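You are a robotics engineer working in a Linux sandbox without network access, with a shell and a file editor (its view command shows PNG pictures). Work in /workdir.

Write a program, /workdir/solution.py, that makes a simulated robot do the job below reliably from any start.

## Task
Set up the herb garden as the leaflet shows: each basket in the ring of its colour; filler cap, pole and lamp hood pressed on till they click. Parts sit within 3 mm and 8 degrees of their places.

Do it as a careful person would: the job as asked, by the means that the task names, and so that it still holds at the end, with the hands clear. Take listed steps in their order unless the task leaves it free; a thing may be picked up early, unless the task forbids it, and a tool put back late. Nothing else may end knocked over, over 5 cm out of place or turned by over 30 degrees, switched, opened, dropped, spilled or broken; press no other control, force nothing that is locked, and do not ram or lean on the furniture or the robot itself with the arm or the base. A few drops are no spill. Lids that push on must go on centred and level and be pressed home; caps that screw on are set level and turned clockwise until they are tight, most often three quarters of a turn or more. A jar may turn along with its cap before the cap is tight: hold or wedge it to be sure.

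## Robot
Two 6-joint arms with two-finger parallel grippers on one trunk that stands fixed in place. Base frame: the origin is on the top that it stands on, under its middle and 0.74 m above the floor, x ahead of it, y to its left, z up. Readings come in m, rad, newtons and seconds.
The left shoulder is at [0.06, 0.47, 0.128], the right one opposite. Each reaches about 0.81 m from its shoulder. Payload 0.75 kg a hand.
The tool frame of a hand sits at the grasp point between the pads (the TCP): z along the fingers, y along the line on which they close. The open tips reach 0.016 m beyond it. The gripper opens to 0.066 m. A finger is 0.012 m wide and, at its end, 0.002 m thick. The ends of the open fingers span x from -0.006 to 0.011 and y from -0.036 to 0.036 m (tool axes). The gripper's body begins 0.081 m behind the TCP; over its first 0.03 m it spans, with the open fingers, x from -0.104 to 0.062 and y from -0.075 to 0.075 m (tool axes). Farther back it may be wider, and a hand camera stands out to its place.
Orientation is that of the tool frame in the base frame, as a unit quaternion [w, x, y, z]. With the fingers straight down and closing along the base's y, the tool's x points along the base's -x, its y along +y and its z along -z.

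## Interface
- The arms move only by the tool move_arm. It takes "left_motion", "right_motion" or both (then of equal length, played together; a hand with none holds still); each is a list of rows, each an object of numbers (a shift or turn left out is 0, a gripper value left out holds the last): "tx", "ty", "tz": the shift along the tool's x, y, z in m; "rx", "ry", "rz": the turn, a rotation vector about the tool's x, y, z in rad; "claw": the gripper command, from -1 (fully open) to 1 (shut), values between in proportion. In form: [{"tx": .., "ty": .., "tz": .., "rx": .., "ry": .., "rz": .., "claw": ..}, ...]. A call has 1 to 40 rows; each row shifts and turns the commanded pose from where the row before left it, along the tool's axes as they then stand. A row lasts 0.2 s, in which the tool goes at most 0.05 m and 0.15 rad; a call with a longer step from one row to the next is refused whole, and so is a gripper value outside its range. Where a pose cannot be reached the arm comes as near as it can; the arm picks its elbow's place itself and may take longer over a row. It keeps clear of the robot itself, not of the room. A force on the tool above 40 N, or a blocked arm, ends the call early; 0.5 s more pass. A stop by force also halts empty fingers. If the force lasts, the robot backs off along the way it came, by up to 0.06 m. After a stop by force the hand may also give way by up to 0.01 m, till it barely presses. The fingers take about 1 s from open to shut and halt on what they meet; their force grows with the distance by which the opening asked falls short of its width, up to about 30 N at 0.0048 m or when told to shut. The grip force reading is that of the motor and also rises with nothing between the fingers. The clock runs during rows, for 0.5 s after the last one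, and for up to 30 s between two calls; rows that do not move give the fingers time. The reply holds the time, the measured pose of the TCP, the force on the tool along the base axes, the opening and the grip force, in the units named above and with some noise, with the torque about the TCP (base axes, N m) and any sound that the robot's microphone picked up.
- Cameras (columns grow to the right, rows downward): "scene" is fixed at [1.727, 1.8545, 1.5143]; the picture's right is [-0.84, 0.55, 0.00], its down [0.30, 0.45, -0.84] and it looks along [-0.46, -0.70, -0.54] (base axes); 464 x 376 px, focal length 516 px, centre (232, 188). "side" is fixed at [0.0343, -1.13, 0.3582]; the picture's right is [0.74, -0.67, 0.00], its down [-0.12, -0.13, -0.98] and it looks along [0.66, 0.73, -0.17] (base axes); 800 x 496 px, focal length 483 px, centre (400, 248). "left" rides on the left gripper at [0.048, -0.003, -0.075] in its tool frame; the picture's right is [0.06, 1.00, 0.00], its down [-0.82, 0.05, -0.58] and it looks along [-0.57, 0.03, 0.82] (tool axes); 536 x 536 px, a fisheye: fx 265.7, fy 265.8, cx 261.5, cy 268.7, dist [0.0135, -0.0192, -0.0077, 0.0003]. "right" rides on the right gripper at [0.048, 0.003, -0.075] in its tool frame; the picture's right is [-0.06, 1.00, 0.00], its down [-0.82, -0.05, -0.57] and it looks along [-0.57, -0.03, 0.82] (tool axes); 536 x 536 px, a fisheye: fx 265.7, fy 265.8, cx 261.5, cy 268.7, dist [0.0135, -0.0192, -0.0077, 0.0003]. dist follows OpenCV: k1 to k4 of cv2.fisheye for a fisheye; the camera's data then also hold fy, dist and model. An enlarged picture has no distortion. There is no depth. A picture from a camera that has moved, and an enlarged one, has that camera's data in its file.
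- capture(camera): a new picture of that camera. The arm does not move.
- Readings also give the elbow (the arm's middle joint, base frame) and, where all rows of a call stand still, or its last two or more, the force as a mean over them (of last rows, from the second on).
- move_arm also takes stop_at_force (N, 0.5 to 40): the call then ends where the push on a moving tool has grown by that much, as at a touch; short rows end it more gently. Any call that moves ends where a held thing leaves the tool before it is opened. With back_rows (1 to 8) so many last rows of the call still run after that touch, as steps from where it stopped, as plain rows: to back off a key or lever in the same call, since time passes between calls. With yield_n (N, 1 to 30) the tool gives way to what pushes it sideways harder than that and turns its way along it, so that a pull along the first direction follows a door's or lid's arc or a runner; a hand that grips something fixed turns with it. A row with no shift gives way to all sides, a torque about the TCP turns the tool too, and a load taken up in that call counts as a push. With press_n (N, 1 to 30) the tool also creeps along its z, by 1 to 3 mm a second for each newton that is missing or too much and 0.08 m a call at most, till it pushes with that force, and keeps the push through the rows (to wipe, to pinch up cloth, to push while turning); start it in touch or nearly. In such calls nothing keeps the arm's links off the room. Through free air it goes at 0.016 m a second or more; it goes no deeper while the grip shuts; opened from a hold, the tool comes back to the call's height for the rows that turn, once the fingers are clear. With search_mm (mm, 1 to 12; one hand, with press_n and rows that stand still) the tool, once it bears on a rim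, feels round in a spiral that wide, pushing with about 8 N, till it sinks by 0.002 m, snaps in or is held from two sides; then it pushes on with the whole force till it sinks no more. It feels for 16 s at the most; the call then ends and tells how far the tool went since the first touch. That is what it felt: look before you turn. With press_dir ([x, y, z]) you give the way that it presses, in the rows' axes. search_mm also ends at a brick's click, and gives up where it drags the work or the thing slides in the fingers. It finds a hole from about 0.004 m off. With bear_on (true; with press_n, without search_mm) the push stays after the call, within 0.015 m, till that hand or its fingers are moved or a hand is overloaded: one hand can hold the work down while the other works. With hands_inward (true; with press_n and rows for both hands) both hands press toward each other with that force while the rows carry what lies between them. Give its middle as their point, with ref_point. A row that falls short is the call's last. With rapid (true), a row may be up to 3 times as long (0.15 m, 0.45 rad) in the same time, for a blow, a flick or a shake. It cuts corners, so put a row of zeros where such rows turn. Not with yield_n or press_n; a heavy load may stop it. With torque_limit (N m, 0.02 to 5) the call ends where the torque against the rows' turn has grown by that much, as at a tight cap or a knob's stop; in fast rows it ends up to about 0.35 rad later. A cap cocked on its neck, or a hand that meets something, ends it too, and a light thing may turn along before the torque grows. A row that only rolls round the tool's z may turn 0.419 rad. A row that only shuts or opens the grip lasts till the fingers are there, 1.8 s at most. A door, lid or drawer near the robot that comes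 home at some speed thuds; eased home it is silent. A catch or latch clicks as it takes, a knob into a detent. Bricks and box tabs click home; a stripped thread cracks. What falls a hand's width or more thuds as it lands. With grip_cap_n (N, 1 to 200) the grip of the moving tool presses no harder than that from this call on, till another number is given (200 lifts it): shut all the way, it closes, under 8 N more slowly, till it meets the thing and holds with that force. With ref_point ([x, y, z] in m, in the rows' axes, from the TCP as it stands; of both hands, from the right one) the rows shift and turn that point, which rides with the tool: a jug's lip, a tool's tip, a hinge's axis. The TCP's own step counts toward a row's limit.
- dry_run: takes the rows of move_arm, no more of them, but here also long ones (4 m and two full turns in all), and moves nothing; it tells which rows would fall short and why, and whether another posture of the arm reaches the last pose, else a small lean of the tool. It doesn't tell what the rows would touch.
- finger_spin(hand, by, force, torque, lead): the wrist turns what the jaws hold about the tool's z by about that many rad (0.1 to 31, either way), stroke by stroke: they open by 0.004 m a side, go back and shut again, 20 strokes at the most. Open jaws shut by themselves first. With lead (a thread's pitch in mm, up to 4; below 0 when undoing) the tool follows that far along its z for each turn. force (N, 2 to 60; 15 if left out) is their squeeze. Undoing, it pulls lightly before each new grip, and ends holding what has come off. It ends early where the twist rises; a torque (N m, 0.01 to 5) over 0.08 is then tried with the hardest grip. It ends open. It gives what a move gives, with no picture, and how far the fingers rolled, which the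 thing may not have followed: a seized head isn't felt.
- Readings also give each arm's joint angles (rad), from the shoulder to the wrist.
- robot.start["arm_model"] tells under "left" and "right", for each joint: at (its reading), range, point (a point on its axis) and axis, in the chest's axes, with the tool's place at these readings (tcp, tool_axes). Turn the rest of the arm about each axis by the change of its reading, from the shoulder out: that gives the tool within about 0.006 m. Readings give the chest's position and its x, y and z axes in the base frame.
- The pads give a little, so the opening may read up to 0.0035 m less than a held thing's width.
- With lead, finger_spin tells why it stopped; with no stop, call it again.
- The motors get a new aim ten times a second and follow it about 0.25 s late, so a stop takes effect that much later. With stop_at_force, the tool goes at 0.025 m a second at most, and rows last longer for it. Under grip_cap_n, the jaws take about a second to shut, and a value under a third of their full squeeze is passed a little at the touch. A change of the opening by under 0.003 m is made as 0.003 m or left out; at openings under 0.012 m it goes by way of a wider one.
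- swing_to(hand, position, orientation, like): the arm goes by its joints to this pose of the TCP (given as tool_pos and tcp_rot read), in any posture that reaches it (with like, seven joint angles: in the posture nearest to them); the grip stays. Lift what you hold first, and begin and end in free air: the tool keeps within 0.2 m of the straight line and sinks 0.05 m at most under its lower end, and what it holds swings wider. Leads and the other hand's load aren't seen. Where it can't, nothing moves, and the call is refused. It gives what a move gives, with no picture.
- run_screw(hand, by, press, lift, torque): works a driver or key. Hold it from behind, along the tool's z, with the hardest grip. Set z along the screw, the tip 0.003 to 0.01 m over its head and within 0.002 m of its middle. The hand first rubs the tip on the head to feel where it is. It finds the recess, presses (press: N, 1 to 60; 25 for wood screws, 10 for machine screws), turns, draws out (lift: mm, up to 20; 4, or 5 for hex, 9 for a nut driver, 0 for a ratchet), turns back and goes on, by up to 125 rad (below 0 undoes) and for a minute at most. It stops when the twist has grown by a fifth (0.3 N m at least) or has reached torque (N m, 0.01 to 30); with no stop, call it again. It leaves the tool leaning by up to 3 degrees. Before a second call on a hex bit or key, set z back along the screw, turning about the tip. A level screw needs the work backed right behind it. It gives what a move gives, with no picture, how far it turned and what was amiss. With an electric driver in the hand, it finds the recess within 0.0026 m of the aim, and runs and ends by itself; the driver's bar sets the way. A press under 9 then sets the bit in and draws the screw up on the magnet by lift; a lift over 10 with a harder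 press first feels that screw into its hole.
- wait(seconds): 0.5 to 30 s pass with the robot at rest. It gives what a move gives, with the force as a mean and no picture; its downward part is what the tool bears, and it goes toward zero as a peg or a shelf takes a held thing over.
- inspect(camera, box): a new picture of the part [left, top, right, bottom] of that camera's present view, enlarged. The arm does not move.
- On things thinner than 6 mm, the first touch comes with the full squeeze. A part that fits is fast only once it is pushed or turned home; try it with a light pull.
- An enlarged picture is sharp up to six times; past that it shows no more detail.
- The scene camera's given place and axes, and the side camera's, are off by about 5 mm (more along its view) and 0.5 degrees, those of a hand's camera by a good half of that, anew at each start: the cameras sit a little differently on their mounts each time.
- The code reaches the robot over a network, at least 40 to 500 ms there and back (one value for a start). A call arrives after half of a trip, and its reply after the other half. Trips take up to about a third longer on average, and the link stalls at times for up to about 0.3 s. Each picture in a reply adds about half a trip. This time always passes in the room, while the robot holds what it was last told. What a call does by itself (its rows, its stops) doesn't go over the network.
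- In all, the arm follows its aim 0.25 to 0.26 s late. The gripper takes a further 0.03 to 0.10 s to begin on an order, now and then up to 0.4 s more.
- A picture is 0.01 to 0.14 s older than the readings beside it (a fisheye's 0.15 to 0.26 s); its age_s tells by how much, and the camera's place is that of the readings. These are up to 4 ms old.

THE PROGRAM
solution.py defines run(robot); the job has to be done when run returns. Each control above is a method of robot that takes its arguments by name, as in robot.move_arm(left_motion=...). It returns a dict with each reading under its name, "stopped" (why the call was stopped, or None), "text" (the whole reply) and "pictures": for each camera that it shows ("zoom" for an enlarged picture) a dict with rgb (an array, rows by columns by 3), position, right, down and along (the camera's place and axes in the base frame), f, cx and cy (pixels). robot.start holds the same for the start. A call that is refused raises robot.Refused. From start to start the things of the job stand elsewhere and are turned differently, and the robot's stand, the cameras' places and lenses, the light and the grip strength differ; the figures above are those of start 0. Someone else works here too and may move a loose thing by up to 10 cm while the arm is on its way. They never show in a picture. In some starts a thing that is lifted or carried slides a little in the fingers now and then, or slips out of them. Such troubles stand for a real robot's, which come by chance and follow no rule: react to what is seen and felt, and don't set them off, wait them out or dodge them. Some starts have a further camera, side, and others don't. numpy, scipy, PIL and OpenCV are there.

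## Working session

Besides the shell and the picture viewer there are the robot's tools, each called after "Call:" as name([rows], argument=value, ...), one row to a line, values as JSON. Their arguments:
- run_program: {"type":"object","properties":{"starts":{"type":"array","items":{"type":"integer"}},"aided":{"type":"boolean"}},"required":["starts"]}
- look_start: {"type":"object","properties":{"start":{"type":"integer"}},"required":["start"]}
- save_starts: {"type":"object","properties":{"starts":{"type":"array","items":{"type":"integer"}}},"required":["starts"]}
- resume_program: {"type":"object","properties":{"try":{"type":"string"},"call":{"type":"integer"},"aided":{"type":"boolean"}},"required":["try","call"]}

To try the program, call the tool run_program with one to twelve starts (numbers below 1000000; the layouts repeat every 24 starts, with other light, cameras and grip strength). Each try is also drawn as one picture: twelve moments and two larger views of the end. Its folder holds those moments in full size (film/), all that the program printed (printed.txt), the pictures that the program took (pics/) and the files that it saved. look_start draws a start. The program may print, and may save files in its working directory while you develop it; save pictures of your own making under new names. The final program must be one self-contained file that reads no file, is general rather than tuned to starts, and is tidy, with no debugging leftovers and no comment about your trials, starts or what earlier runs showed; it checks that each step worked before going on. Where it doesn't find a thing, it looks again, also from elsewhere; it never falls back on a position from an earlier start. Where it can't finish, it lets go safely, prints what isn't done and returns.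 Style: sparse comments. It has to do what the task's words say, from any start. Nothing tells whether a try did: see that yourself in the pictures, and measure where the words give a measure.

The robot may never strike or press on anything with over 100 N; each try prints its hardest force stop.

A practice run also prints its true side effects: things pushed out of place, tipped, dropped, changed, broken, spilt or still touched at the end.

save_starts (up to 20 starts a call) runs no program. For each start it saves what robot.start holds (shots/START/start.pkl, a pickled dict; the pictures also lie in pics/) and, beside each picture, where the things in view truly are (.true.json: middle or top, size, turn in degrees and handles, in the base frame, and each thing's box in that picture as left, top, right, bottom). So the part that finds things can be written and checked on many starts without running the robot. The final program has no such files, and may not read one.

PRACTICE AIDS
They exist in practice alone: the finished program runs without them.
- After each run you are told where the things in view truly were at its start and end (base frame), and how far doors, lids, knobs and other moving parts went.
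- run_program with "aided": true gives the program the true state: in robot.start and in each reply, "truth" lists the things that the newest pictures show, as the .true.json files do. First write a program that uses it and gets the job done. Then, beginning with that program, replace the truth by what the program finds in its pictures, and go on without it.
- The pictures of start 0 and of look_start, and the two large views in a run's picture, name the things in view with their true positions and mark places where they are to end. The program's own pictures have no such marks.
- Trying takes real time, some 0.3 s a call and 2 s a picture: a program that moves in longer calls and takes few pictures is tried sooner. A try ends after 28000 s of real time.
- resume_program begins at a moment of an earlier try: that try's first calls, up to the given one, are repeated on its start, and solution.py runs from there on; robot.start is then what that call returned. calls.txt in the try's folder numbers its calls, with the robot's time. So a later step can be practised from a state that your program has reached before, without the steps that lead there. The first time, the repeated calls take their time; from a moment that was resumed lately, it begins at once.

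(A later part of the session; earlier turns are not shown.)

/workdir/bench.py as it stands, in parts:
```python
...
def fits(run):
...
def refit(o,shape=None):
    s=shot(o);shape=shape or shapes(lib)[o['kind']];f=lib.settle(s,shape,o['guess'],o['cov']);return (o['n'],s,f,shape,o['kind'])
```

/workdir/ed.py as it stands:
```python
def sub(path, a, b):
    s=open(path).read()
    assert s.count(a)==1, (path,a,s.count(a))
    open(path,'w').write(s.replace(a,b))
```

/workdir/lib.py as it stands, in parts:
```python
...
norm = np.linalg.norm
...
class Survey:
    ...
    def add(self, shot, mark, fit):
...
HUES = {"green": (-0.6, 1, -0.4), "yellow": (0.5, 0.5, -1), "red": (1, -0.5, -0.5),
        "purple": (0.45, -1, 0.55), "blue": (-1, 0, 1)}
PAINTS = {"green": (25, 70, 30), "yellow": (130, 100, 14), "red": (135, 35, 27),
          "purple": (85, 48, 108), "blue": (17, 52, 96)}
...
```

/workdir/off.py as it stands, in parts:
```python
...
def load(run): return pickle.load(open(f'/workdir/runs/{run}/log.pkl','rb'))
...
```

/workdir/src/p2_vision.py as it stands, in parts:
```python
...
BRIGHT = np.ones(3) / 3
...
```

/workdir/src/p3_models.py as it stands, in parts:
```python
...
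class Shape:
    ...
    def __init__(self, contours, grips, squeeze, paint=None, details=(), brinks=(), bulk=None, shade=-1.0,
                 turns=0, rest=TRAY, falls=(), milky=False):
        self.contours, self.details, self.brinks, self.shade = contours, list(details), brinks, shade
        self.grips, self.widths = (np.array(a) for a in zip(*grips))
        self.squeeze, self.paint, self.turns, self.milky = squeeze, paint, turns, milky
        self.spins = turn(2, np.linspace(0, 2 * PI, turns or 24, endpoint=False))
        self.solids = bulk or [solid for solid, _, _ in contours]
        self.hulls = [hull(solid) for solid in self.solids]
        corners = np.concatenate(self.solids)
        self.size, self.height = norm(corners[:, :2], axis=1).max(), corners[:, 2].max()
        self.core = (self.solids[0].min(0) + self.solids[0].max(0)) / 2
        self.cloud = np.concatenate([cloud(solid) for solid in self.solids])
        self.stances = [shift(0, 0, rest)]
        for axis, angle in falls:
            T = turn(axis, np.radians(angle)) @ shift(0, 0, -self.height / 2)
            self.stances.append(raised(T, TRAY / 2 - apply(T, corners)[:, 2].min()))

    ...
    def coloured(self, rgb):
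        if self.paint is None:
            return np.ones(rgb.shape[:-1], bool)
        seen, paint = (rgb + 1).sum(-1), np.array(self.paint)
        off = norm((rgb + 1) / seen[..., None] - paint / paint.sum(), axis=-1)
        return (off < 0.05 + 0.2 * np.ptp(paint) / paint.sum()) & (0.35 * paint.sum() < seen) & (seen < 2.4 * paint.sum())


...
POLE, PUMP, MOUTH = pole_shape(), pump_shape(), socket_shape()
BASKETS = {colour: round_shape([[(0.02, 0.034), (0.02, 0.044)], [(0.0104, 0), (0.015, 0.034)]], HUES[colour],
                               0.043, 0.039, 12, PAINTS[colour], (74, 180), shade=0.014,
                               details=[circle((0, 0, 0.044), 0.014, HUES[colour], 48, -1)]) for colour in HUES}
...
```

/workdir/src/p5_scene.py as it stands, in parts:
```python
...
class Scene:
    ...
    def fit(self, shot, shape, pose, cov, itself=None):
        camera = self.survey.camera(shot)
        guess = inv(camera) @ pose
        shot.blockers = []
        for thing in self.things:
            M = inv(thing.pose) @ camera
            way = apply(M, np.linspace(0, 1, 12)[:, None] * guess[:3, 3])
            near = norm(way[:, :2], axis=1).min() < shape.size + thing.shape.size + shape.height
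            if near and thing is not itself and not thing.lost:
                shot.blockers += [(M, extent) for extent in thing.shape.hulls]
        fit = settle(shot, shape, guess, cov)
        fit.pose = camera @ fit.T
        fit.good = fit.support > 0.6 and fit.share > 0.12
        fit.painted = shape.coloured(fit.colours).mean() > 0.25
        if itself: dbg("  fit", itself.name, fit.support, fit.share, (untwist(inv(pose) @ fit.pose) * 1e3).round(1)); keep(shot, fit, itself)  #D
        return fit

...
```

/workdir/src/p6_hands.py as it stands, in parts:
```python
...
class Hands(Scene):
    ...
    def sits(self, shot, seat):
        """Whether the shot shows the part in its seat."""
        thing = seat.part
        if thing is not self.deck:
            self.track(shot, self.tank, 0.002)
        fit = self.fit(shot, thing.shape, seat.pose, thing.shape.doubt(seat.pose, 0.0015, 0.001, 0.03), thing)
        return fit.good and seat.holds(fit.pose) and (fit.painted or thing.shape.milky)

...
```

```bash
cd /workdir && cat src/p7_job.py; cat dev.py drops.py build.py
```

```text
# ---------------------------------------------------------------- the job

LOOKOUTS = {
    ("right", "right"): [(0.36, -0.36, 0.20, 20, 5), (0.33, -0.25, 0.17, -15, 30), (0.45, -0.27, 0.16, 75, 25),
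                         (0.50, -0.20, 0.19, 25, 14), (0.49, -0.30, 0.19, 5, 12)],
    ("right", "middle"): [(0.42, -0.08, 0.20, 60, 30)],
    ("left", "left"): [(0.42, 0.44, 0.25, -35, 15), (0.45, 0.57, 0.25, -35, 30), (0.38, 0.32, 0.19, 35, 25),
                       (0.50, 0.36, 0.22, 5, 15)],
    ("left", "middle"): [(0.43, 0.14, 0.23, -40, 10), (0.40, 0.24, 0.20, -70, 30), (0.48, 0.12, 0.17, -15, 25)]}
AREAS = {"right": (np.array([0.5, -0.25]), (0.2, 0.25)), "left": (np.array([0.5, 0.42]), (0.2, 0.22)),
         "middle": (np.array([0.5, 0.1]), (0.15, 0.15))}
STEPS = ("pump", "deck", "baskets", "cones", "domes", "filler cap", "pole", "lamp hood")


class Job(Hands):
    def __init__(self, robot):
        super().__init__(robot)
        self.seats, self.undone = {}, list(STEPS)
        self.setbacks, self.dice = 0, np.random.default_rng(0)

    def find_landmark(self, arm, shots, name, shape, area):
        """Finds a large part in one of the shots, or else in further ones, and calibrates by the others."""
        centre, half = AREAS[area]
        further = (self.make_way(arm) or self.view(arm, pose) for aside in (0, -0.1, 0.1)
                   for pose in self.vantages(arm, np.r_[centre + [-0.05, aside], 0], 0.33, (0, 0.7, -0.7)))
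        for first in itertools.chain(shots, further):
            thing = self.landmark(first, name, shape, centre, half)
            if thing:
                for shot in shots:
                    if shot is not first:
                        self.learn(shot, thing)
                return thing
        raise Stuck(f"the {name} is not to be seen")

    def take_stock(self):
        left, right = self.arms["left"], self.arms["right"]
        shots = {}
        for (side, area), lookouts in LOOKOUTS.items():
            self.make_way(self.arms[side])
            shots[side, area] = [self.view(self.arms[side], posture(*at)) for at in lookouts]
        for side in SIDE:
            self.learn_fingers(shots[side, side][0])
        self.deck = self.find_landmark(right, shots["right", "right"], "deck", DECK, "right")
        self.hood = self.find_landmark(left, shots["left", "left"], "lamp hood", HOOD, "left")
        self.tank = self.find_landmark(left, shots["left", "middle"], "tank", TANK, "middle")
        self.things = [self.deck, self.hood, self.tank]
        self.learn(shots["right", "middle"][0], self.tank)
        for thing in self.things:
            thing.move(self.survey.mark(thing.mark))
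        near = {"right": shots["right", "right"][2:], "left": shots["left", "left"]}

        def several(name, shape, side, count=1):
            found = self.discover(near[side], shape, *AREAS[side], shape.stances[0])[:count]
            things = [Thing(name, shape, T) for _, T in found]
            while len(things) < count:
                things.append(Thing(name, shape, flat(*AREAS[side][0], 0)))
                things[-1].lost = True
            self.things += things
            return things[0]

        self.baskets = {colour: several(colour + " basket", shape, "right") for colour, shape in BASKETS.items()}
        several("cone", CONE, "right", 5)
        several("pump", PUMP, "left")
        several("dome", DOME, "left", 5)
        self.pole = several("pole", POLE, "left")
        several("filler cap", CAP, "left")

    def lay_out(self):
        """The seats of all parts, and the places at which each arm reaches the tank well."""
        tank, deck = self.tank, self.deck
        mouth, aside = Thing("socket", MOUTH, shift(SOCKET), tank), (0.035, 0, 0.01)
        self.seats = dict(zip(STEPS, [
            [Seat(PUMP, tank, shift(0, 0, 0.004), 0.009, 0.001, (0, 0, 0.09))],
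            [Seat(DECK, tank, shift(0, 0, 0.079), 0.009, 0.0)],
            [Seat(BASKETS[colour], deck, shift(at - 0.034 * EZ), 0.034, 0.002) for colour, at in RINGS.items()],
            [Seat(CONE, basket, shift(0, 0, 0.004), 0.04, 0.012) for basket in self.baskets.values()],
            [Seat(DOME, deck, shift(at), 0.011, 0.0005, (0, 0, 0.03)) for at in RINGS.values()],
            [Seat(CAP, deck, shift(FILLER - 0.008 * EZ), 0.008, 0.001, knob=0.022 * EZ)],
            [Seat(POLE, mouth, shift(0, 0, -0.031), 0.031, 0.002, aside, 0.162 * EZ)],
            [Seat(HOOD, self.pole, shift(0, 0, 0.137), 0.025, 0.002, aside, 0.03 * EZ)]]))
        y = self.trays = np.concatenate([apply(thing.pose, thing.shape.cloud)[:, 1] for thing in self.things if thing is not tank])
        low, high = y[y < tank.pose[1, 3]].max(), y[y > tank.pose[1, 3]].min() - 0.015
        self.stations = {"middle": flat(0.465, (low + high) / 2, 0), "right": flat(0.45, max(0.015, low + 0.09), 0),
                         "left": flat(0.44, min(0.14, high - 0.11), 0)}
        dbg("stations", low, high)  #D

    def seek(self, thing):
        """Looks for a lost thing, standing or toppled: first nearby, then all over the table."""
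        shape, last = thing.shape, np.clip(thing.centre * [1, 1, 0], [0.3, -0.55, 0], [0.62, 0.75, 0])
        stances = shape.stances
        if thing is self.garden:
            stances = [shift(0, 0, thing.pose[2, 3])]
        elif self.garden is self.deck:
            stances = stances + [raised(T, self.deck.pose[2, 3] - TRAY / 2) for T in stances]
        table = sorted(grid([0.33, 0.57], np.arange(-0.48, 0.8, 0.24), [0]), key=lambda at: norm(at - last))
        for turn_away, centre in [(0, last), (0.45, last)] + [(0, at) for at in table]:
            arm = self.arms["left" if centre[1] > 0.03 or thing is self.garden else "right"]
            self.make_way(arm)
            swings = turn_away + np.array([0, 0.9, -0.9])
            shots = [self.view(arm, pose) for pose in self.vantages(arm, centre, 0.29, swings, (15, 25, 35))]
            found = [self.agree(shots, shape, seat.pose, shape.doubt(seat.pose, 0.003, 0.005, 0.15))
                     for seats in self.seats.values() for seat in seats if seat.shape is shape and seat.part is None]
            for stance in stances:
                if max((score for score, _ in found), default=0) < 0.88:
                    area = (self.garden.pose[:2, 3], (0.15, 0.09)) if stance[2, 3] > 0.07 and thing is not self.garden else (centre, (0.14, 0.14))
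                    found += self.discover(shots, shape, *area, stance, 0.01 if thing is self.garden else 0.08)
            dbg("SEEK", thing.name, centre, len(found))  #D
            for score, pose in sorted(found, key=lambda f: -f[0])[:3]:
                if score > 0.66 and self.recognise(arm, thing, pose):
                    return
        raise Stuck(f"the {thing.name} is not to be seen")

    def recognise(self, arm, thing, pose):
        """Takes a closer look at what may be the lost thing; the large parts need none."""
        shape = thing.shape
        thing.move(pose)
        thing.lost = False
        if shape.size < 0.1:
            near = self.vantages(arm, thing.centre, 0.13 + shape.height, (0, 0.9, -0.9), (15, 25, 35))
            shots = [self.view(arm, at) for at in near]
            thing.lost = True
            score, pose = self.agree(shots, shape, pose, shape.doubt(pose, 0.002, 0.002, 0.03))
            thing.move(pose)
            thing.lost = score < 0.74
            dbg("CLOSER", score, len(shots))  #D
        dbg("CANDIDATE", thing.lost, np.r_[pose[:3, 3], lean_of(pose), yaw_of(pose)])  #D
        return not thing.lost

    def choose(self, arm, things, seats):
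        """The best way for this arm to bring a part to its seat, and its score.

        Far seats come first. Setbacks vary the choice, so that the same thing is not tried over and over.
        """
        picks = [self.ease(arm, thing.shape, thing.steady, [thing], HOVER) for thing in things]
        picks = [pick * self.dice.uniform(0.75 ** max(self.setbacks - 1, 0), 1, pick.shape) for pick in picks]
        options = []
        for seat in seats:
            there = self.ease(arm, seat.shape, raised(seat.pose, seat.drop), [seat.base, *things], seat.entry + 0.01).max(0)
            for thing, pick in zip(things, picks):
                if thing.shape is seat.shape:
                    score = np.minimum(pick.max(0), there) + 0.1 * (pick.max(0) + there)
                    k = score.argmax()
                    far = norm(seat.pose[:3, 3] - SHOULDER[arm.side])
                    options.append((score[k] * np.exp(4 * np.sign(score[k]) * (far - 0.6)), (arm, thing, k, pick[:, k].argmax(), seat)))
        dbg("  choose", arm.side, best_of(options)[0])  #D
        return best_of(options)

    def restage(self, thing, seat):
        """The best way to put a part down on the bare table for a better grip, and its score."""
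        shape, arms = thing.shape, list(self.arms.values())
        taken = np.concatenate([apply(other.pose, other.shape.cloud)[:, :2] for other in self.things if other is not thing])
        margin = max(shape.size, shape.height / 2)
        spots = [at for at in grid(np.arange(0.31 + margin, 0.66 - margin, 0.06), np.arange(margin - 0.58, 0.78 - margin, 0.02))
                 if np.abs(self.trays - at[1]).min() > margin + 0.05 and norm(taken - at, axis=1).min() > margin + 0.03]
        spots.sort(key=lambda at: norm(at - thing.centre[:2]))
        stops = [flat(*at, -stance_lift(k), yaw) @ stance for at in spots[:30:5] for k, stance in enumerate(shape.stances)
                 if stance[2, 2] > -0.5 for yaw in (np.arange(8) * PI / 4 if k or shape.turns else [0])]
        if not stops:
            return -1.0, None
        here = np.array([self.ease(arm, shape, thing.steady, [thing], HOVER) for arm in arms])
        there = np.array([self.ease(arm, shape, raised(seat.pose, seat.drop), [seat.base, thing], seat.entry).max(0) for arm in arms])
        held = np.array([[self.ease(arm, shape, T, [thing], HOVER).max(0) for arm in arms] for T in stops])
        onward = np.minimum(held, there).max((1, 2))
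        between = np.minimum(held[:, None], held).max((2, 3))
        onward = np.maximum(onward, np.minimum(between, onward).max(1) - 0.005)
        score = np.minimum(here.max(1), held)
        score = np.minimum(score, onward[:, None, None]) + 0.05 * score
        stop, a, k = np.unravel_index(score.argmax(), score.shape)
        dbg("RESTAGE", thing.name, score.max(), len(stops), lean_of(stops[stop]))  #D
        return score.max() - 0.002, (arms[a], thing, k, here[a, :, k].argmax(), Seat(shape, None, stops[stop], 0.012, 0.001))

    def advance(self, arm, seats):
        """Brings one more part into its seat."""
        empty = [seat for seat in seats if seat.part is None]
        things = [thing for thing in self.things if thing.base is None and any(thing.shape is seat.shape for seat in empty)]
        for thing, seat in itertools.product(things, empty):
            if thing.shape is seat.shape and norm(thing.pose[:3, 3] - seat.pose[:3, 3]) < 0.02 and seat.holds(thing.pose):
                seat.part = thing
                return thing.put(seat.pose, seat.base)
        options = [self.choose(arm, things, empty)]
        if best_of(options)[0] < ROOMY:
            options.append(self.choose(self.other(arm), things, empty))
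        for thing in things:
            if best_of(options)[0] < ROOMY:
                options.append(self.restage(thing, next(seat for seat in empty if seat.shape is thing.shape)))
        score, choice = best_of(options)
        if score < 2 * USABLE:
            raise Stuck(f"there is no way to take the {things[0].name}")
        arm, thing, _, _, seat = choice
        clicks = arm.clicks
        self.carry(*choice)
        if seat.base:
            seat.part, seat.clicked = thing, arm.clicks > clicks
            if seat.knob is None:
                self.confirm(arm, seat, arm.look())

    def recover(self, arm):
        """Empties the hand and takes it clear: a load is put back, one that has slipped out counts as lost."""
        thing = arm.load
        if thing:
            arm.rest(1.0)
            if thing is not self.tank and arm.holding:
                with contextlib.suppress(Setback):
                    arm.rise()
                    return self.place(arm, arm.home)
                with contextlib.suppress(Setback):
                    lowest = apply(thing.pose, thing.shape.cloud)[:, 2].min()
                    arm.glide(raised(arm.pose, -lowest), 0.03, free=False, stop_at_force=8)
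            thing.lost = True
            self.release(arm, thing.pose)
        elif self.room(arm, arm.pose[None], OPEN)[0] < 0.02:
            arm.grip(opening(arm.gap))
            arm.rise()

    def carry_out(self, step, side, station):
        arm, seats = self.arms[side], self.seats[step]
        for _ in range(len(seats) + 10):
            try:
                for thing in self.things:
                    if thing.lost:
                        self.seek(thing)
                if all(seat.done for seat in seats):
                    if len(seats) > 1:
                        self.review(arm, seats)
                    return self.undone.remove(step)
                self.drag(self.stations[station], self.stations["middle"])
                if any(seat.part is None for seat in seats):
                    self.advance(arm, seats)
                else:
                    self.press(arm, seats[0])
                self.setbacks = 0
            except Setback as setback:
                self.setbacks += 1
                print(f"Trying again: {setback}.")
                dbg("SETBACK", setback)  #D
                self.clear_hands()
        raise Stuck(f"too many setbacks with the {step}")

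    def review(self, arm, seats):
        """Makes sure that no part of a step has been pushed out by a later one."""
        self.make_way(arm)
        for pose in self.vantages(arm, self.deck.centre, 0.24):
            shot = self.view(arm, pose)
            for seat in seats:
                self.confirm(arm, seat, shot)

    def clear_hands(self):
        for arm in self.arms.values():
            with contextlib.suppress(Setback):
                self.recover(arm)

    def work(self):
        self.take_stock()
        for thing in self.things:
            if thing.lost:
                self.seek(thing)
        self.lay_out()
        self.carry_out("pump", "left", "middle")
        for step in STEPS[1:4]:
            self.carry_out(step, "right", "right")
        for step in STEPS[4:]:
            self.carry_out(step, "left", "left")


def best_of(options):
    return max(options, key=lambda option: option[0])


def stance_lift(k):
    return TRAY / 2 if k else TRAY


def run(robot):
    job = Job(robot)
    try:
        job.work()
    except (Stuck, Setback, robot.Refused) as trouble:
        print(f"Stopped: {trouble}. Not done: {', '.join(job.undone)}.")
        dbg("STOPPED", trouble)  #D
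        job.clear_hands()
    for arm in job.arms.values():
        with contextlib.suppress(Setback, robot.Refused):
            job.park(arm)


# ---------------------------------------------------------------- development harness
import pickle as _pickle, os as _os, time as _time, traceback as _tb, json as _json
np.set_printoptions(linewidth=200, suppress=True, precision=4)


_out = []
LOG = None
_print = print


def dbg(*a):
    _out.append("%4d " % (len(LOG.log) - 1 if LOG else 0) + " ".join(str(x.round(4)) if isinstance(x, np.ndarray) else "%.3g" % x if isinstance(x, float) else str(x) for x in a))
    if ECHO:
        _print(_out[-1])


ECHO = False
KEPT = None


def keep(shot, fit, thing):
    if KEPT is not None:
        KEPT.append((len(LOG.log) - 1 if LOG else 0, copy.copy(shot), fit, getattr(thing, "shape", thing), getattr(thing, "name", "")))


def _strip(r):
    r = dict(r)
    if r.get("pictures"):
        r["pictures"] = {k: {a: (cv2.imencode(".png", b)[1] if a == "rgb" and b.ndim == 3 else b) for a, b in p.items()}
                         for k, p in r["pictures"].items() if k in ("left", "right", "zoom")}
    r.pop("arm_model", None)
    return r


def _dress(r):
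    r = dict(r)
    if r.get("pictures"):
        r["pictures"] = {k: {a: (cv2.imdecode(b, 1) if a == "rgb" else b) for a, b in p.items()} for k, p in r["pictures"].items()}
    return r


class EndOfLog(BaseException):
    pass


class Logged:
    """Logs every call; replays an older log first."""
        pass

    def __init__(self, robot, old=None, upto=None):
        self.live, self.old = robot, (old or [])[:None if upto is None else upto + 1]
        if robot is not None:
            self.Refused = robot.Refused
        self.log = [self.old[0] if old else ("start", {}, _strip(robot.start))]
        self.start = _dress(self.log[0][2])
        self.last = self.start

    def __getattr__(self, name):
        def call(**kw):
            n = len(self.log)
            if n < len(self.old):
                entry = self.old[n]
                if entry[0] != name:
                    print("REPLAY DIVERGED at", n, entry[0], name)
                    raise EndOfLog()
            elif self.live is None:
                raise EndOfLog()
            else:
                try:
                    entry = (name, kw, _strip(getattr(self.live, name)(**kw)))
                except self.Refused as e:
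                    entry = (name, kw, str(e))
            self.log.append(entry)
            if isinstance(entry[2], str):
                dbg("REFUSED", name, entry[2])
                raise self.Refused(entry[2])
            r = entry[2]
            extra = [l for l in r["text"].split("\n") if l.strip() and not l.startswith(("left_", "right_", "clock", "chest", "truth", "left joints allow", "right joints allow"))]
            if name not in ("capture", "inspect") and (extra or r.get("stopped")):
                dbg(name, r.get("stopped"), " | ".join(extra)[:400])
            if "clock" in r:
                self.last = r
            return _dress(r)
        return call


_main = globals().get("run")


def run(robot):
    global LOG
    LOG = Logged(robot, *((_pickle.load(open(RESUME[0], "rb")), RESUME[1]) if RESUME else ()))
    t0 = _time.process_time()
    try:
        _main(LOG)
    except Exception:
        print(_tb.format_exc()[-600:])
        dbg(_tb.format_exc())
    finally:
        print("cpu", round(_time.process_time() - t0), "calls", len(LOG.log))
        open("dbg.txt", "w").write("\n".join(_out) + "\n")
        _pickle.dump(LOG.log, open("log.pkl", "wb"))


RESUME = None


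_grasp, _count = Hands.grasp, {}


def _faulty(self, arm, thing, k, spin=0):
    _grasp(self, arm, thing, k, spin)
    kind = thing.name.split()[-1]
    if "rng" not in _count:
        _count["rng"] = np.random.default_rng(int(abs(LOG.start["left_tool_pos"][0]) * 1e4))
    rng = _count["rng"]
    if thing is self.tank or getattr(thing, "dropped", False) or _count.get(kind, 0) >= DROPS.get(kind, 0) or rng.uniform() > CHANCE:
        return
    _count[kind] = _count.get(kind, 0) + 1
    thing.dropped = True
    h = rng.uniform(*HEIGHT)
    arm.rise(h)
    dbg("INJECT", thing.name, h)
    arm.grip(min(OPEN, arm.width + 0.008))
    arm.grip(0, grip_cap_n=thing.shape.squeeze)


Hands.grasp = _faulty
import glob,sys,re
src=''.join(open(f).read() for f in sorted(glob.glob('/workdir/src/p*.py')))
clean=''.join(l for l in src.splitlines(True) if not l.rstrip().endswith('#D'))
open('/workdir/lib.py','w').write(src+open('/workdir/dev.py').read())
if sys.argv[1:]==['final']: open('/workdir/solution.py','w').write(clean)
elif sys.argv[1:]: open('/workdir/solution.py','w').write(src+''.join(open(f).read() if f.endswith('.py') else '\n'+f+'\n' for f in sys.argv[1:]))
```

```bash
cd /workdir && export OMP_NUM_THREADS=1 && grep -n "def painted" -A8 old/014.py old/015.py; time python3 b.py; cat stock.py bench.py
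```

```text
old/014.py:593:    def painted(self, shot, T):
old/014.py-594-        """Whether the picture has the part's colour at this pose."""
old/014.py-595-        P = apply(T, self.core + 0.6 * (self.solids[0] - self.core))
old/014.py-596-        P = P[shot.shows(P)]
old/014.py-597-        return self.paint is None or len(P) > 0 and self.coloured(np.median(shot.sample(shot.pixels(P)[None])[0], 0))
old/014.py-598-
old/014.py-599-
old/014.py-600-def cloud(solid):
old/014.py-601-    """Points that fill a solid well enough to check its way."""
--
old/015.py:594:    def painted(self, shot, T):
old/015.py-595-        """Whether the picture has the part's colour at this pose."""
old/015.py-596-        P = apply(T, self.core + 0.6 * (self.solids[0] - self.core))
old/015.py-597-        P = P[shot.shows(P)]
old/015.py-598-        return self.paint is None or len(P) > 0 and self.coloured(np.median(shot.sample(shot.pixels(P)[None])[0], 0))
old/015.py-599-
old/015.py-600-
old/015.py-601-def cloud(solid):
old/015.py-602-    """Points that fill a solid well enough to check its way."""
84 0.36 0.31
89 0.33 0.03
92 0.35 0.98
98 0.84 0.86
102 0.5 0.45
106 0.77 0.32
110 0.66 0.55
BASKET       n= 231 coloured p0,2,10,50 [0.13 0.17 0.29 0.71] rgb [[30, 33, 21], [84, 76, 57], [251, 217, 165]] neg p50,90 [0.08 0.31]
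BASKET_held  n= 148 coloured p0,2,10,50 [0.15 0.17 0.28 0.55] rgb [[34, 37, 18], [86, 77, 62], [171, 139, 163]] neg p50,90 [0. 0.]
BASKET_in    n=  91 coloured p0,2,10,50 [0.   0.   0.44 1.  ] rgb [[38, 35, 27], [116, 92, 69], [231, 203, 196]] neg p50,90 [0.16 0.31]
CAP          n=  25 coloured p0,2,10,50 [0.61 0.71 0.85 1.  ] rgb [[112, 106, 90], [171, 163, 149], [252, 251, 249]] neg p50,90 [0.   0.13]
CAP_held     n=  20 coloured p0,2,10,50 [0.48 0.65 0.99 1.  ] rgb [[99, 95, 87], [140, 132, 117], [233, 229, 221]] neg p50,90 [0. 0.]
CAP_in       n=  14 coloured p0,2,10,50 [1. 1. 1. 1.] rgb [[138, 133, 120], [192, 184, 179], [255, 254, 244]] neg p50,90 [0.75 0.82]
CONE         n= 206 coloured p0,2,10,50 [0.47 0.77 0.86 1.  ] rgb [[20, 14, 9], [52, 39, 30], [102, 78, 65]] neg p50,90 [0.47 0.85]
CONE_held    n= 138 coloured p0,2,10,50 [0.68 0.73 0.78 0.95] rgb [[24, 17, 13], [40, 29, 21], [57, 44, 35]] neg p50,90 [0. 0.]
CONE_in      n=  94 coloured p0,2,10,50 [0.88 0.92 0.96 1.  ] rgb [[43, 33, 26], [66, 50, 40], [108, 86, 71]] neg p50,90 [0.   0.12]
DOME         n= 106 coloured p0,2,10,50 [0.79 0.86 1.   1.  ] rgb [[94, 98, 87], [131, 131, 119], [174, 175, 164]] neg p50,90 [0.35 0.85]
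DOME_held    n= 126 coloured p0,2,10,50 [0.67 0.77 0.84 1.  ] rgb [[88, 94, 82], [129, 129, 123], [182, 187, 184]] neg p50,90 [0. 0.]
DOME_in      n=  49 coloured p0,2,10,50 [0.46 0.48 0.67 0.97] rgb [[97, 103, 95], [119, 119, 115], [170, 168, 165]] neg p50,90 [0.63 0.85]
PUMP         n=  23 coloured p0,2,10,50 [0.8  0.85 0.93 1.  ] rgb [[27, 27, 25], [41, 41, 39], [70, 66, 70]] neg p50,90 [0.18 0.33]
PUMP_held    n=  35 coloured p0,2,10,50 [0.6  0.65 0.78 0.93] rgb [[20, 19, 17], [32, 32, 32], [67, 64, 61]] neg p50,90 [0. 0.]
PUMP_in      n=  10 coloured p0,2,10,50 [0.73 0.74 0.76 0.82] rgb [[33, 33, 34], [55, 55, 56], [72, 70, 71]] neg p50,90 [0.39 0.46]
"""stock(run): (job, shots per side) right after take_stock, rebuilt with the current lib from the run's pictures"""
import rp,off,pickle,os
from lib import *
def stock(run,work=None):
    S=[]
    def patch(m):
        m.KEPT=None;m.Scene.travel=lambda self,arm,goal,gap=None:None;m.print=lambda *a:None
        def look(self):
            log=m.LOG
            while log.old[len(log.log)][0]!='capture':
                e=log.old[len(log.log)];log.log.append(e)
                if not isinstance(e[2],str) and 'clock' in e[2]: last=e[2]
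            self.hear(last);shot=m.Shot(log.capture()['pictures'][self.side]);shot.side,shot.q,shot.gap=self.side,self.q,self.gap
            S.append(shot.behind([apply(inv(self.survey.mount(self.side)),s) for s in finger_solids(self.gap)]));return S[-1]
        m.Arm.look=look;m.Job.work=m.Job.take_stock
        if work: work(m)
    m,job=rp.replay(run,True,patch=patch)
    return m,job,S
"""fits(run): every settle() call of a run as (call, shapename, shot, guess, cov, oldfit, camera), in terms of the current lib"""
import sys,os,pickle,copy
sys.path.insert(0,'/workdir')
import rp,off,lib
from off import np,cv2
def shapes(m):
    d={k:getattr(m,k) for k in 'TANK DECK HOOD POLE PUMP MOUTH CONE DOME CAP'.split()};d.update(m.BASKETS);return d
def fits(run):
    f=f'/tmp/fits_{run}.pkl'
    if not os.path.exists(f):
        out=[];S={}
        def patch(m):
            names={id(v):k for k,v in shapes(m).items()};old=m.Scene.fit
            def fit(self,shot,shape,pose,cov,itself=None):
                r=old(self,shot,shape,pose,cov,itself)
                if itself is not None:
                    n=len(m.LOG.log)-1;cam=self.survey.camera(shot)
                    d={k:v for k,v in shot.__dict__.items() if k not in('rgb','depth','border')}
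                    key=(shot.q.tobytes(),shot.side)
                    if key not in S: S[key]=(cv2.imencode('.png',shot.rgb.astype(np.uint8))[1],cv2.imencode('.png',(np.minimum(shot.depth,.255)*1000).astype(np.uint8))[1])
                    out.append(dict(n=n,kind=names[id(shape)],shot=d,key=key,guess=np.linalg.inv(cam)@pose,cov=cov,T=r.T,support=r.support,share=r.share,cam=cam,held=any(a.load is itself for a in self.arms.values())))
                return r
            m.Scene.fit=fit;m.print=lambda *a:None;m.KEPT=None
        rp.replay(run,patch=patch);pickle.dump((out,S),open(f,'wb'))
    out,S=pickle.load(open(f,'rb'))
    for o in out: o['run']=run;o['img']=S[o['key']]
    return out
def shot(o):
    s=lib.Shot.__new__(lib.Shot);s.__dict__.update(o['shot']);s.rgb=cv2.imdecode(o['img'][0],1).astype(np.float32)
    d=cv2.imdecode(o['img'][1],0);s.depth=np.where(d==255,9,d/1000);return s
def refit(o,shape=None):
    s=shot(o);shape=shape or shapes(lib)[o['kind']];f=lib.settle(s,shape,o['guess'],o['cov']);return (o['n'],s,f,shape,o['kind'])
real	1m5.479s
user	1m4.362s
sys	0m0.372s
```

```bash
cd /workdir && ls runs | tail -30; ls runs/015_start5; grep -hE "carry|INJECT|SETBACK|SEEK|CLOSER|CANDIDATE|RESTAGE|BLOCKED|DOUBT|STOPPED" runs/015_start5/dbg.txt | cut -c1-170 | head -70
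```

```text
012_start2
012_start5
013_start0
013_start1
013_start2
013_start3
013_start4
013_start6
013_start7
013_start8
014_start10
014_start12
014_start13
014_start14
014_start15
014_start16
014_start17
014_start18
014_start19
014_start20
014_start21
014_start9
015_start11
015_start14
015_start15
015_start18
015_start19
015_start22
015_start23
015_start5
calls.txt
dbg.txt
film
film.png
log.pkl
pics
printed.txt
solution.py
  60 SETBACK the tank is not where it was
  68 SEEK tank [ 0.4621 -0.0014  0.    ] 1
  68 CANDIDATE False [ 0.5652  0.0329  0.0007  0.0019 -0.1404]
  83 carry left pump [0.5229 0.4269 0.0046] 0.0506 grip 17 to [0.4734 0.0843 0.0039]
  93 INJECT pump 0.0486
  95 SETBACK the pump has slipped out
 111 SEEK pump [0.5215 0.4265 0.    ] 2
 127 CLOSER 0.992 3
 127 CANDIDATE False [0.5207 0.4267 0.0043 0.0194 1.6356]
 127 carry left pump [0.5207 0.4267 0.0043] 0.0194 grip 17 to [0.4734 0.0843 0.0039]
 190 carry right deck [ 0.4008 -0.2386  0.016 ] 0 grip 32 to [0.4609 0.0263 0.0793]
 257 carry right blue basket [ 0.5572 -0.1643  0.0029] 0.0173 grip 9 to [0.5056 0.0542 0.0452]
 268 INJECT blue basket 0.0389
 270 SETBACK the blue basket has slipped out
 285 SEEK blue basket [ 0.5597 -0.1658  0.    ] 2
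 297 CLOSER 0.956 3
 297 CANDIDATE False [ 0.5584 -0.1659  0.0048  0.0299  0.548 ]
 297 carry right blue basket [ 0.5584 -0.1659  0.0048] 0.0299 grip 9 to [0.5056 0.0542 0.0452]
 331 carry right red basket [ 0.616  -0.3385  0.0019] 0.0123 grip 9 to [0.5512 0.0001 0.0453]
 366 carry right purple basket [ 0.5968 -0.1059  0.0036] 0.00161 grip 6 to [0.4143 0.0536 0.0456]
 402 carry right yellow basket [ 0.5074 -0.2883  0.0026] 0.0208 grip 5 to [ 0.4616 -0.0023  0.0449]
 433 carry right green basket [ 0.6068 -0.2213  0.0035] 0.0022 grip 4 to [ 0.3715 -0.0052  0.0455]
 470 carry right cone [ 0.6329 -0.1664  0.0036] 0.000336 grip 9 to [0.5054 0.0572 0.049 ]
 479 INJECT cone 0.0217
 481 SETBACK the cone has slipped out
 496 SEEK cone [ 0.62   -0.1669  0.    ] 6
 508 CLOSER 1 3
 508 CANDIDATE False [ 0.6322 -0.1668  0.0047  0.0056  0.4536]
 508 carry right cone [ 0.6322 -0.1668  0.0047] 0.00564 grip 9 to [0.5054 0.0572 0.049 ]
 539 DOUBT cone
 551 SETBACK the cone does not sit right
 561 SEEK cone [0.5055 0.0578 0.    ] 9
 573 CLOSER 0.685 3
 573 CANDIDATE True [0.3928 0.0938 0.0019 1.5287 0.1095]
 585 CLOSER 0 3
 585 CANDIDATE True [0.5849 0.0998 0.0067 1.5474 3.0304]
 599 CLOSER 0 3
 599 CANDIDATE True [ 0.4015  0.0929  0.0088  1.6308 -3.0045]
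 607 SEEK cone [0.5055 0.0578 0.    ] 6
 620 CLOSER 0.644 3
 620 CANDIDATE True [0.4027 0.096  0.0097 1.58   3.1112]
 635 SEEK cone [0.57 0.   0.  ] 6
 649 CLOSER 0 3
 649 CANDIDATE True [0.717  0.144  0.0524 3.1382 1.8997]
 661 SEEK cone [0.33 0.   0.  ] 6
 670 CLOSER 0.724 2
 670 CANDIDATE True [0.2546 0.0069 0.0309 1.8259 1.6531]
 684 SEEK cone [0.57 0.24 0.  ] 8
 696 CLOSER 0.573 3
 696 CANDIDATE True [ 0.5854  0.1017  0.0057  1.5263 -2.8858]
 709 CLOSER 0 3
 709 CANDIDATE True [0.5114 0.1013 0.0154 1.6209 0.1571]
 719 CLOSER 0 2
 719 CANDIDATE True [ 0.5348 -0.0584  0.1292  3.1355 -2.2369]
 731 SEEK cone [0.33 0.24 0.  ] 13
 745 CLOSER 0 3
 745 CANDIDATE True [ 0.5541 -0.0252  0.1309  3.1157  2.2112]
 759 CLOSER 0 3
 759 CANDIDATE True [ 0.5708 -0.0435  0.1295  3.1232  2.7653]
 771 CLOSER 0 3
 771 CANDIDATE True [ 0.4647  0.1352  0.0044  0.0145 -0.6806]
 785 SEEK cone [ 0.57 -0.24  0.  ] 8
 797 CLOSER 0 3
 797 CANDIDATE True [ 0.6511 -0.2844  0.0021  1.3944  2.8151]
 809 CLOSER 0 3
 809 CANDIDATE True [ 0.4929 -0.0687  0.0147  1.5581 -1.4545]
 821 CLOSER 0 3
 821 CANDIDATE True [ 0.5801 -0.3501 -0.0014  1.3204  2.9277]
 833 SEEK cone [ 0.33 -0.24  0.  ] 9
 845 CLOSER 0 3
```

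```bash
cd /workdir && export OMP_NUM_THREADS=1 && cat > b2.py <<'E'
import bench,off,lib,sys,collections,pickle
from off import np
rng=np.random.default_rng(0)
D=[]
for run in [f'013_start{k}' for k in (0,1,3,4,6,7,8)]+['014_start9','014_start10','014_start15']:
    F=bench.fits(run);seen=set()
    for i,o in enumerate(F):
        if o['kind'] not in lib.HUES or o['held']: continue
        key=(o['n'],o['kind'],tuple(o['guess'][:3,3].round(2)))
        if key in seen or o['share']<.3: continue
        seen.add(key)
        n,s,f,shape,_=bench.refit(o)
        W=o['cam']@f.T
        if f.support>.6: D.append((run,o['kind'],W[2,3]>.03,f.colours))
pickle.dump(D,open('/tmp/bc.pkl','wb'))
E
python3 b2.py; cat > a.py <<'E'
import pickle,lib,numpy as np
from lib import *
D=pickle.load(open('/tmp/bc.pkl','rb'))
def col(paint,rgb,lo,tol,hi):
    seen,paint=(rgb+1).sum(-1),np.array(paint,float)
    c,p=(rgb+1)/seen[...,None]-1/3,paint/paint.sum()-1/3
    t=np.clip(c@p/(p@p),lo,1.3)
    return (norm(c-t[...,None]*p,axis=-1)<tol+.1*norm(p))&(.35*paint.sum()<seen)&(seen<hi*paint.sum())
for lo,tol,hi in[(1,.1,2.4),(.5,.05,4),(.4,.05,4),(.4,.04,4),(.3,.04,4)]:
    print(lo,tol,hi)
    for k in HUES:
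        a=[col(PAINTS[k],c,lo,tol,hi).mean() for r,kk,s,c in D if kk==k and not s]
        b=[col(PAINTS[k],c,lo,tol,hi).mean() for r,kk,s,c in D if kk==k and s]
        n=[col(PAINTS[k],c,lo,tol,hi).mean() for r,kk,s,c in D if kk!=k and not s]
        print('  ',k,np.percentile(a,[0,10,50]).round(2),np.percentile(b,[0,10,50]).round(2),'other',np.percentile(n,[90,100]).round(2),'grey',[int(col(PAINTS[k],np.array(g),lo,tol,hi)) for g in([100,100,100],[120,105,90],[56,42,33],[90,95,110])])
E
python3 a.py
```

```text
1 0.1 2.4
   green [0.14 0.29 0.59] [0.   0.   0.74] other [0. 0.] grey [0, 0, 0, 0]
   yellow [0.17 0.18 0.99] [0.96 1.   1.  ] other [0. 0.] grey [0, 0, 0, 0]
   red [0.16 0.39 0.65] [0.36 0.38 0.9 ] other [0. 0.] grey [0, 0, 0, 0]
   purple [0.27 0.47 0.97] [0.97 0.98 1.  ] other [0. 0.] grey [0, 0, 0, 0]
   blue [0.06 0.13 0.27] [0.49 0.59 0.82] other [0. 0.] grey [0, 0, 0, 0]
0.5 0.05 4
   green [0.84 0.95 1.  ] [1. 1. 1.] other [0. 0.] grey [0, 0, 0, 0]
   yellow [1. 1. 1.] [1. 1. 1.] other [0. 0.] grey [0, 0, 1, 0]
   red [0.68 0.76 1.  ] [0.96 0.98 1.  ] other [0. 0.] grey [0, 0, 0, 0]
   purple [0.66 0.8  0.97] [0.97 0.98 1.  ] other [0.   0.01] grey [0, 0, 0, 0]
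   blue [0.54 0.63 0.96] [1. 1. 1.] other [0. 0.] grey [0, 0, 0, 0]
0.4 0.05 4
   green [0.84 0.95 1.  ] [1. 1. 1.] other [0. 0.] grey [0, 0, 0, 0]
   yellow [1. 1. 1.] [1. 1. 1.] other [0.   0.04] grey [0, 1, 1, 0]
   red [0.73 0.83 1.  ] [0.96 0.98 1.  ] other [0.   0.02] grey [0, 0, 1, 0]
   purple [0.76 0.82 0.98] [0.97 0.98 1.  ] other [0.   0.37] grey [0, 0, 0, 1]
   blue [0.69 0.8  1.  ] [1. 1. 1.] other [0.   0.59] grey [0, 0, 0, 0]
0.4 0.04 4
   green [0.79 0.91 0.98] [1. 1. 1.] other [0. 0.] grey [0, 0, 0, 0]
   yellow [1. 1. 1.] [1. 1. 1.] other [0.   0.04] grey [0, 0, 1, 0]
   red [0.73 0.81 1.  ] [0.96 0.97 1.  ] other [0.   0.01] grey [0, 0, 1, 0]
   purple [0.71 0.76 0.92] [0.97 0.98 1.  ] other [0.   0.23] grey [0, 0, 0, 1]
   blue [0.65 0.78 0.99] [1. 1. 1.] other [0.   0.24] grey [0, 0, 0, 0]
0.3 0.04 4
   green [0.79 0.91 0.98] [1. 1. 1.] other [0. 0.] grey [0, 0, 0, 0]
   yellow [1. 1. 1.] [1. 1. 1.] other [0.   0.23] grey [0, 1, 1, 0]
   red [0.78 0.97 1.  ] [0.96 0.97 1.  ] other [0.01 0.15] grey [0, 1, 1, 0]
   purple [0.73 0.76 0.93] [0.97 0.98 1.  ] other [0.   0.36] grey [1, 0, 0, 1]
   blue [0.95 0.99 1.  ] [1. 1. 1.] other [0.   0.69] grey [0, 0, 0, 1]
```

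```bash
cd /workdir && export OMP_NUM_THREADS=1 && cat > a.py <<'E'
from ed import sub
sub('src/p3_models.py','''        seen, paint = (rgb + 1).sum(-1), np.array(self.paint)
        off = norm((rgb + 1) / seen[..., None] - paint / paint.sum(), axis=-1)
        return (off < 0.05 + 0.2 * np.ptp(paint) / paint.sum()) & (0.35 * paint.sum() < seen) & (seen < 2.4 * paint.sum())
''','''        seen, usual = (rgb + 1).sum(-1), sum(self.paint)
        cast, hue = (rgb + 1) / seen[..., None] - BRIGHT, np.array(self.paint) / usual - BRIGHT
        vivid = np.clip(cast @ hue / (hue @ hue), 1 - 0.5 * self.glossy, 1 + 0.3 * self.glossy)
        alike = norm(cast - vivid[..., None] * hue, axis=-1) < 0.05 + (0.1 if self.glossy else 0.28) * norm(hue)
        return alike & (0.35 * usual < seen) & (seen < (4 if self.glossy else 2.4) * usual)
''')
sub('src/p3_models.py','falls=(), milky=False):','falls=(), milky=False, glossy=False):')
sub('src/p3_models.py','self.squeeze, self.paint, self.turns, self.milky = squeeze, paint, turns, milky','self.squeeze, self.paint, self.turns, self.milky, self.glossy = squeeze, paint, turns, milky, glossy')
sub('src/p3_models.py','(74, 180), shade=0.014,','(74, 180), shade=0.014, glossy=True,')
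sub('src/p5_scene.py','shape.coloured(fit.colours).mean() > 0.25','shape.coloured(fit.colours).mean() > (0.58 if shape is PUMP else 0.35)')
sub('src/p6_hands.py','(fit.painted or thing.shape.milky)','fit.painted')
E
python3 a.py && python3 build.py && python3 b.py | cut -c1-200 | sed 's/rgb.*\]\] //'
```

```text
84 0.36 0.31
89 0.33 0.03
92 0.35 0.98
98 0.84 0.86
102 0.5 0.45
106 0.77 0.32
110 0.66 0.55
BASKET       n= 231 coloured p0,2,10,50 [0.54 0.68 0.79 1.  ] neg p50,90 [0.16 0.42]
BASKET_held  n= 148 coloured p0,2,10,50 [0.55 0.62 0.77 0.92] neg p50,90 [0. 0.]
BASKET_in    n=  91 coloured p0,2,10,50 [0.96 0.98 1.   1.  ] neg p50,90 [0.24 0.36]
CAP          n=  25 coloured p0,2,10,50 [0.61 0.71 0.85 1.  ] neg p50,90 [0.   0.13]
CAP_held     n=  20 coloured p0,2,10,50 [0.48 0.65 0.99 1.  ] neg p50,90 [0. 0.]
CAP_in       n=  14 coloured p0,2,10,50 [1. 1. 1. 1.] neg p50,90 [0.75 0.82]
CONE         n= 206 coloured p0,2,10,50 [0.47 0.77 0.86 1.  ] neg p50,90 [0.47 0.85]
CONE_held    n= 138 coloured p0,2,10,50 [0.68 0.73 0.78 0.95] neg p50,90 [0. 0.]
CONE_in      n=  94 coloured p0,2,10,50 [0.88 0.92 0.96 1.  ] neg p50,90 [0.   0.12]
DOME         n= 106 coloured p0,2,10,50 [0.79 0.86 1.   1.  ] neg p50,90 [0.35 0.85]
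DOME_held    n= 126 coloured p0,2,10,50 [0.67 0.77 0.84 1.  ] neg p50,90 [0. 0.]
DOME_in      n=  49 coloured p0,2,10,50 [0.46 0.48 0.67 0.97] neg p50,90 [0.63 0.85]
PUMP         n=  23 coloured p0,2,10,50 [0.79 0.84 0.93 1.  ] neg p50,90 [0.18 0.33]
PUMP_held    n=  35 coloured p0,2,10,50 [0.6  0.65 0.78 0.93] neg p50,90 [0. 0.]
PUMP_in      n=  10 coloured p0,2,10,50 [0.73 0.74 0.76 0.82] neg p50,90 [0.39 0.46]
```

```bash
cd /workdir && for s in 11 22 23 14 15 18 19; do echo == $s; sed -n '1,/DOUBT cone/p' runs/015_start$s/dbg.txt | grep -hE "INJECT|SETBACK|SEEK|CLOSER|CANDIDATE|RESTAGE|BLOCKED|DOUBT|STOPPED|ASTRAY|REFUSED" | cut -c1-130; done
```

```text
== 11
  72 SETBACK the tank is not where it was
  80 SEEK tank [0.4927 0.0456 0.    ] 1
  80 CANDIDATE False [ 0.5295  0.074  -0.0003  0.004   0.5626]
 158 INJECT deck 0.0316
 160 SETBACK the deck has slipped out
 163 ASTRAY [-0.0002  0.0471  0.0783 -0.0163 -0.1128 -0.0429]
 175 SEEK deck [ 0.4178 -0.2169  0.    ] 2
 175 CANDIDATE False [ 0.4165 -0.2181  0.0157  0.0036  1.5613]
 227 INJECT blue basket 0.0485
 229 SETBACK the blue basket has slipped out
 232 ASTRAY [ 0.      0.0548  0.0786 -0.0976 -0.0918  0.1334]
 244 SEEK blue basket [ 0.5484 -0.1595  0.    ] 2
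 256 CLOSER 0.875 3
 256 CANDIDATE False [ 0.5457 -0.1606  0.0036  0.0557  0.5581]
 448 DOUBT cone
== 22
  96 INJECT pump 0.0244
  98 SETBACK the pump has slipped out
 101 ASTRAY [-0.0002  0.0481  0.0807 -0.0067 -0.1212  0.0343]
 115 SEEK pump [0.5255 0.458  0.    ] 2
 130 CLOSER 0.984 3
 130 CANDIDATE False [0.5247 0.4585 0.0055 0.0192 1.6397]
 195 INJECT deck 0.0399
 197 SETBACK the deck has slipped out
 200 ASTRAY [ 0.0008  0.0478  0.0732 -0.0193 -0.111  -0.0447]
 212 SEEK deck [ 0.4078 -0.2285  0.    ] 2
 212 CANDIDATE False [ 0.4072 -0.2286  0.0156  0.0012  1.5657]
 284 INJECT blue basket 0.0224
 286 SETBACK the blue basket has slipped out
 289 ASTRAY [-0.0002  0.0711  0.0556 -0.1141 -0.0827  0.1427]
 302 SEEK blue basket [ 0.5381 -0.1725  0.    ] 2
 314 CLOSER 0.898 3
 314 CANDIDATE False [ 0.5359 -0.1721  0.0037  0.051   0.5767]
 513 DOUBT cone
== 23
  81 INJECT pump 0.0444
  83 SETBACK the pump has slipped out
  86 ASTRAY [ 0.0003  0.0439  0.0911 -0.0107 -0.1229  0.0438]
 101 SEEK pump [0.5482 0.477  0.    ] 2
 116 CLOSER 1 3
 116 CANDIDATE False [0.5467 0.4782 0.0031 0.0135 1.552 ]
 121 SETBACK the pump is not where it was
 137 SEEK pump [0.5465 0.4782 0.    ] 2
 151 CLOSER 1 3
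 151 CANDIDATE False [0.496  0.4374 0.0033 0.0155 1.4332]
 222 INJECT deck 0.0357
 224 SETBACK the deck has slipped out
 227 ASTRAY [ 0.0001  0.0508  0.0707 -0.0088 -0.1096 -0.0373]
 239 SEEK deck [ 0.4091 -0.2256  0.    ] 2
 239 CANDIDATE False [ 0.408  -0.2264  0.0163  0.0026  1.5691]
 309 INJECT red basket 0.0423
 311 SETBACK the red basket has slipped out
 314 ASTRAY [-0.0001  0.0575  0.0723  0.0733 -0.082  -0.1247]
 326 SEEK red basket [ 0.6155 -0.3413  0.    ] 2
 338 CLOSER 0.982 3
 338 CANDIDATE False [ 0.6142 -0.3405  0.0035  0.0284  0.2447]
 506 INJECT cone 0.0454
 508 SETBACK the cone has slipped out
 511 ASTRAY [-0.0001  0.0611  0.0667 -0.0264 -0.1238  0.0278]
 523 SEEK cone [ 0.5383 -0.1103  0.    ] 6
 535 CLOSER 0.955 3
 535 CANDIDATE False [ 0.5383 -0.1082  0.0038  0.0027  0.6425]
 567 DOUBT cone
== 14
  75 SETBACK the tank is not where it was
  83 SEEK tank [0.4958 0.0343 0.    ] 1
  83 CANDIDATE False [0.509  0.0858 0.0004 0.002  0.8603]
 266 INJECT blue basket 0.0254
 268 SETBACK the blue basket has slipped out
 271 ASTRAY [-0.0002  0.0716  0.056  -0.0975 -0.1182  0.1099]
 283 SEEK blue basket [ 0.5577 -0.1696  0.    ] 2
 295 CLOSER 0.941 3
 295 CANDIDATE False [ 0.554  -0.1707  0.0041  0.0512  0.5537]
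 475 INJECT cone 0.0352
 477 SETBACK the cone has slipped out
 480 ASTRAY [ 0.0003  0.0572  0.0702 -0.0282 -0.1237  0.0404]
 492 SEEK cone [ 0.5621 -0.1105  0.    ] 6
 504 CLOSER 0.931 3
 504 CANDIDATE False [ 0.5579 -0.1127  0.0037  0.0069  0.6142]
 539 DOUBT cone
== 15
  81 INJECT pump 0.0455
  83 SETBACK the pump has slipped out
  86 ASTRAY [-0.0005  0.0608  0.0916 -0.0209 -0.1429  0.0398]
  99 SEEK pump [0.4906 0.4673 0.    ] 2
 113 CLOSER 0.988 3
 113 CANDIDATE False [0.4898 0.467  0.0039 0.0358 0.7185]
 195 INJECT deck 0.0418
 197 SETBACK the deck has slipped out
 200 ASTRAY [-0.0003  0.053   0.0683 -0.0202 -0.0959 -0.0514]
 212 SEEK deck [ 0.4208 -0.2218  0.    ] 2
 212 CANDIDATE False [ 0.4196 -0.2224  0.0161  0.0049  1.6003]
 282 INJECT blue basket 0.0361
 284 SETBACK the blue basket has slipped out
 287 ASTRAY [-0.0017  0.0418  0.0859  0.0445 -0.0865 -0.0972]
 299 SEEK blue basket [ 0.553  -0.1614  0.    ] 2
 311 CLOSER 0.928 3
 311 CANDIDATE False [ 0.5533 -0.1618  0.0078  0.3925 -0.4831]
 485 INJECT cone 0.0299
 487 SETBACK the cone has slipped out
 490 ASTRAY [ 0.0008  0.0646  0.0736  0.0185 -0.1388 -0.0175]
 502 SEEK cone [ 0.62   -0.2753  0.    ] 6
 514 CLOSER 0.973 3
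 514 CANDIDATE False [ 0.6284 -0.2754  0.0037  0.0068  0.3303]
 551 DOUBT cone
== 18
 168 INJECT deck 0.0452
 170 SETBACK the deck has slipped out
 173 ASTRAY [ 0.0014  0.0428  0.0811 -0.0118 -0.1162 -0.0418]
 185 SEEK deck [ 0.4103 -0.2197  0.    ] 2
 185 CANDIDATE False [ 0.4091 -0.2204  0.0158  0.0068  1.5845]
 256 INJECT red basket 0.0451
 258 SETBACK the red basket has slipped out
 261 ASTRAY [ 0.0002  0.0639  0.073   0.1558 -0.1069 -0.1733]
 273 SEEK red basket [ 0.6182 -0.332   0.    ] 2
 285 CLOSER 0.934 3
 285 CANDIDATE False [ 0.6147 -0.3334  0.004   0.0595  0.2228]
 456 DOUBT yellow basket
 492 DOUBT cone
== 19
  72 RESTAGE pump 0.0108 144 0
  84 INJECT pump 0.0244
  86 SETBACK the pump has slipped out
  89 ASTRAY [ 0.0003  0.0548  0.0832 -0.01   -0.113   0.0687]
 102 SEEK pump [0.535  0.4891 0.    ] 2
 117 CLOSER 0.937 3
 117 CANDIDATE False [0.5332 0.4909 0.0039 0.0311 0.0982]
 117 RESTAGE pump 0.0108 144 0
 208 INJECT deck 0.0399
 210 SETBACK the deck has slipped out
 213 ASTRAY [-0.0006  0.0502  0.0756 -0.0162 -0.1123 -0.05  ]
 225 SEEK deck [ 0.4141 -0.2092  0.    ] 2
 225 CANDIDATE False [ 0.4134 -0.2106  0.0158  0.0021  1.4678]
 277 INJECT blue basket 0.0224
 279 SETBACK the blue basket has slipped out
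 282 ASTRAY [ 0.0002  0.0698  0.0603  0.1786 -0.1    -0.1902]
 294 SEEK blue basket [ 0.5495 -0.1639  0.    ] 2
 306 CLOSER 0.931 3
 306 CANDIDATE False [ 0.5482 -0.1633  0.0044  0.03    0.5701]
 492 DOUBT cone
```

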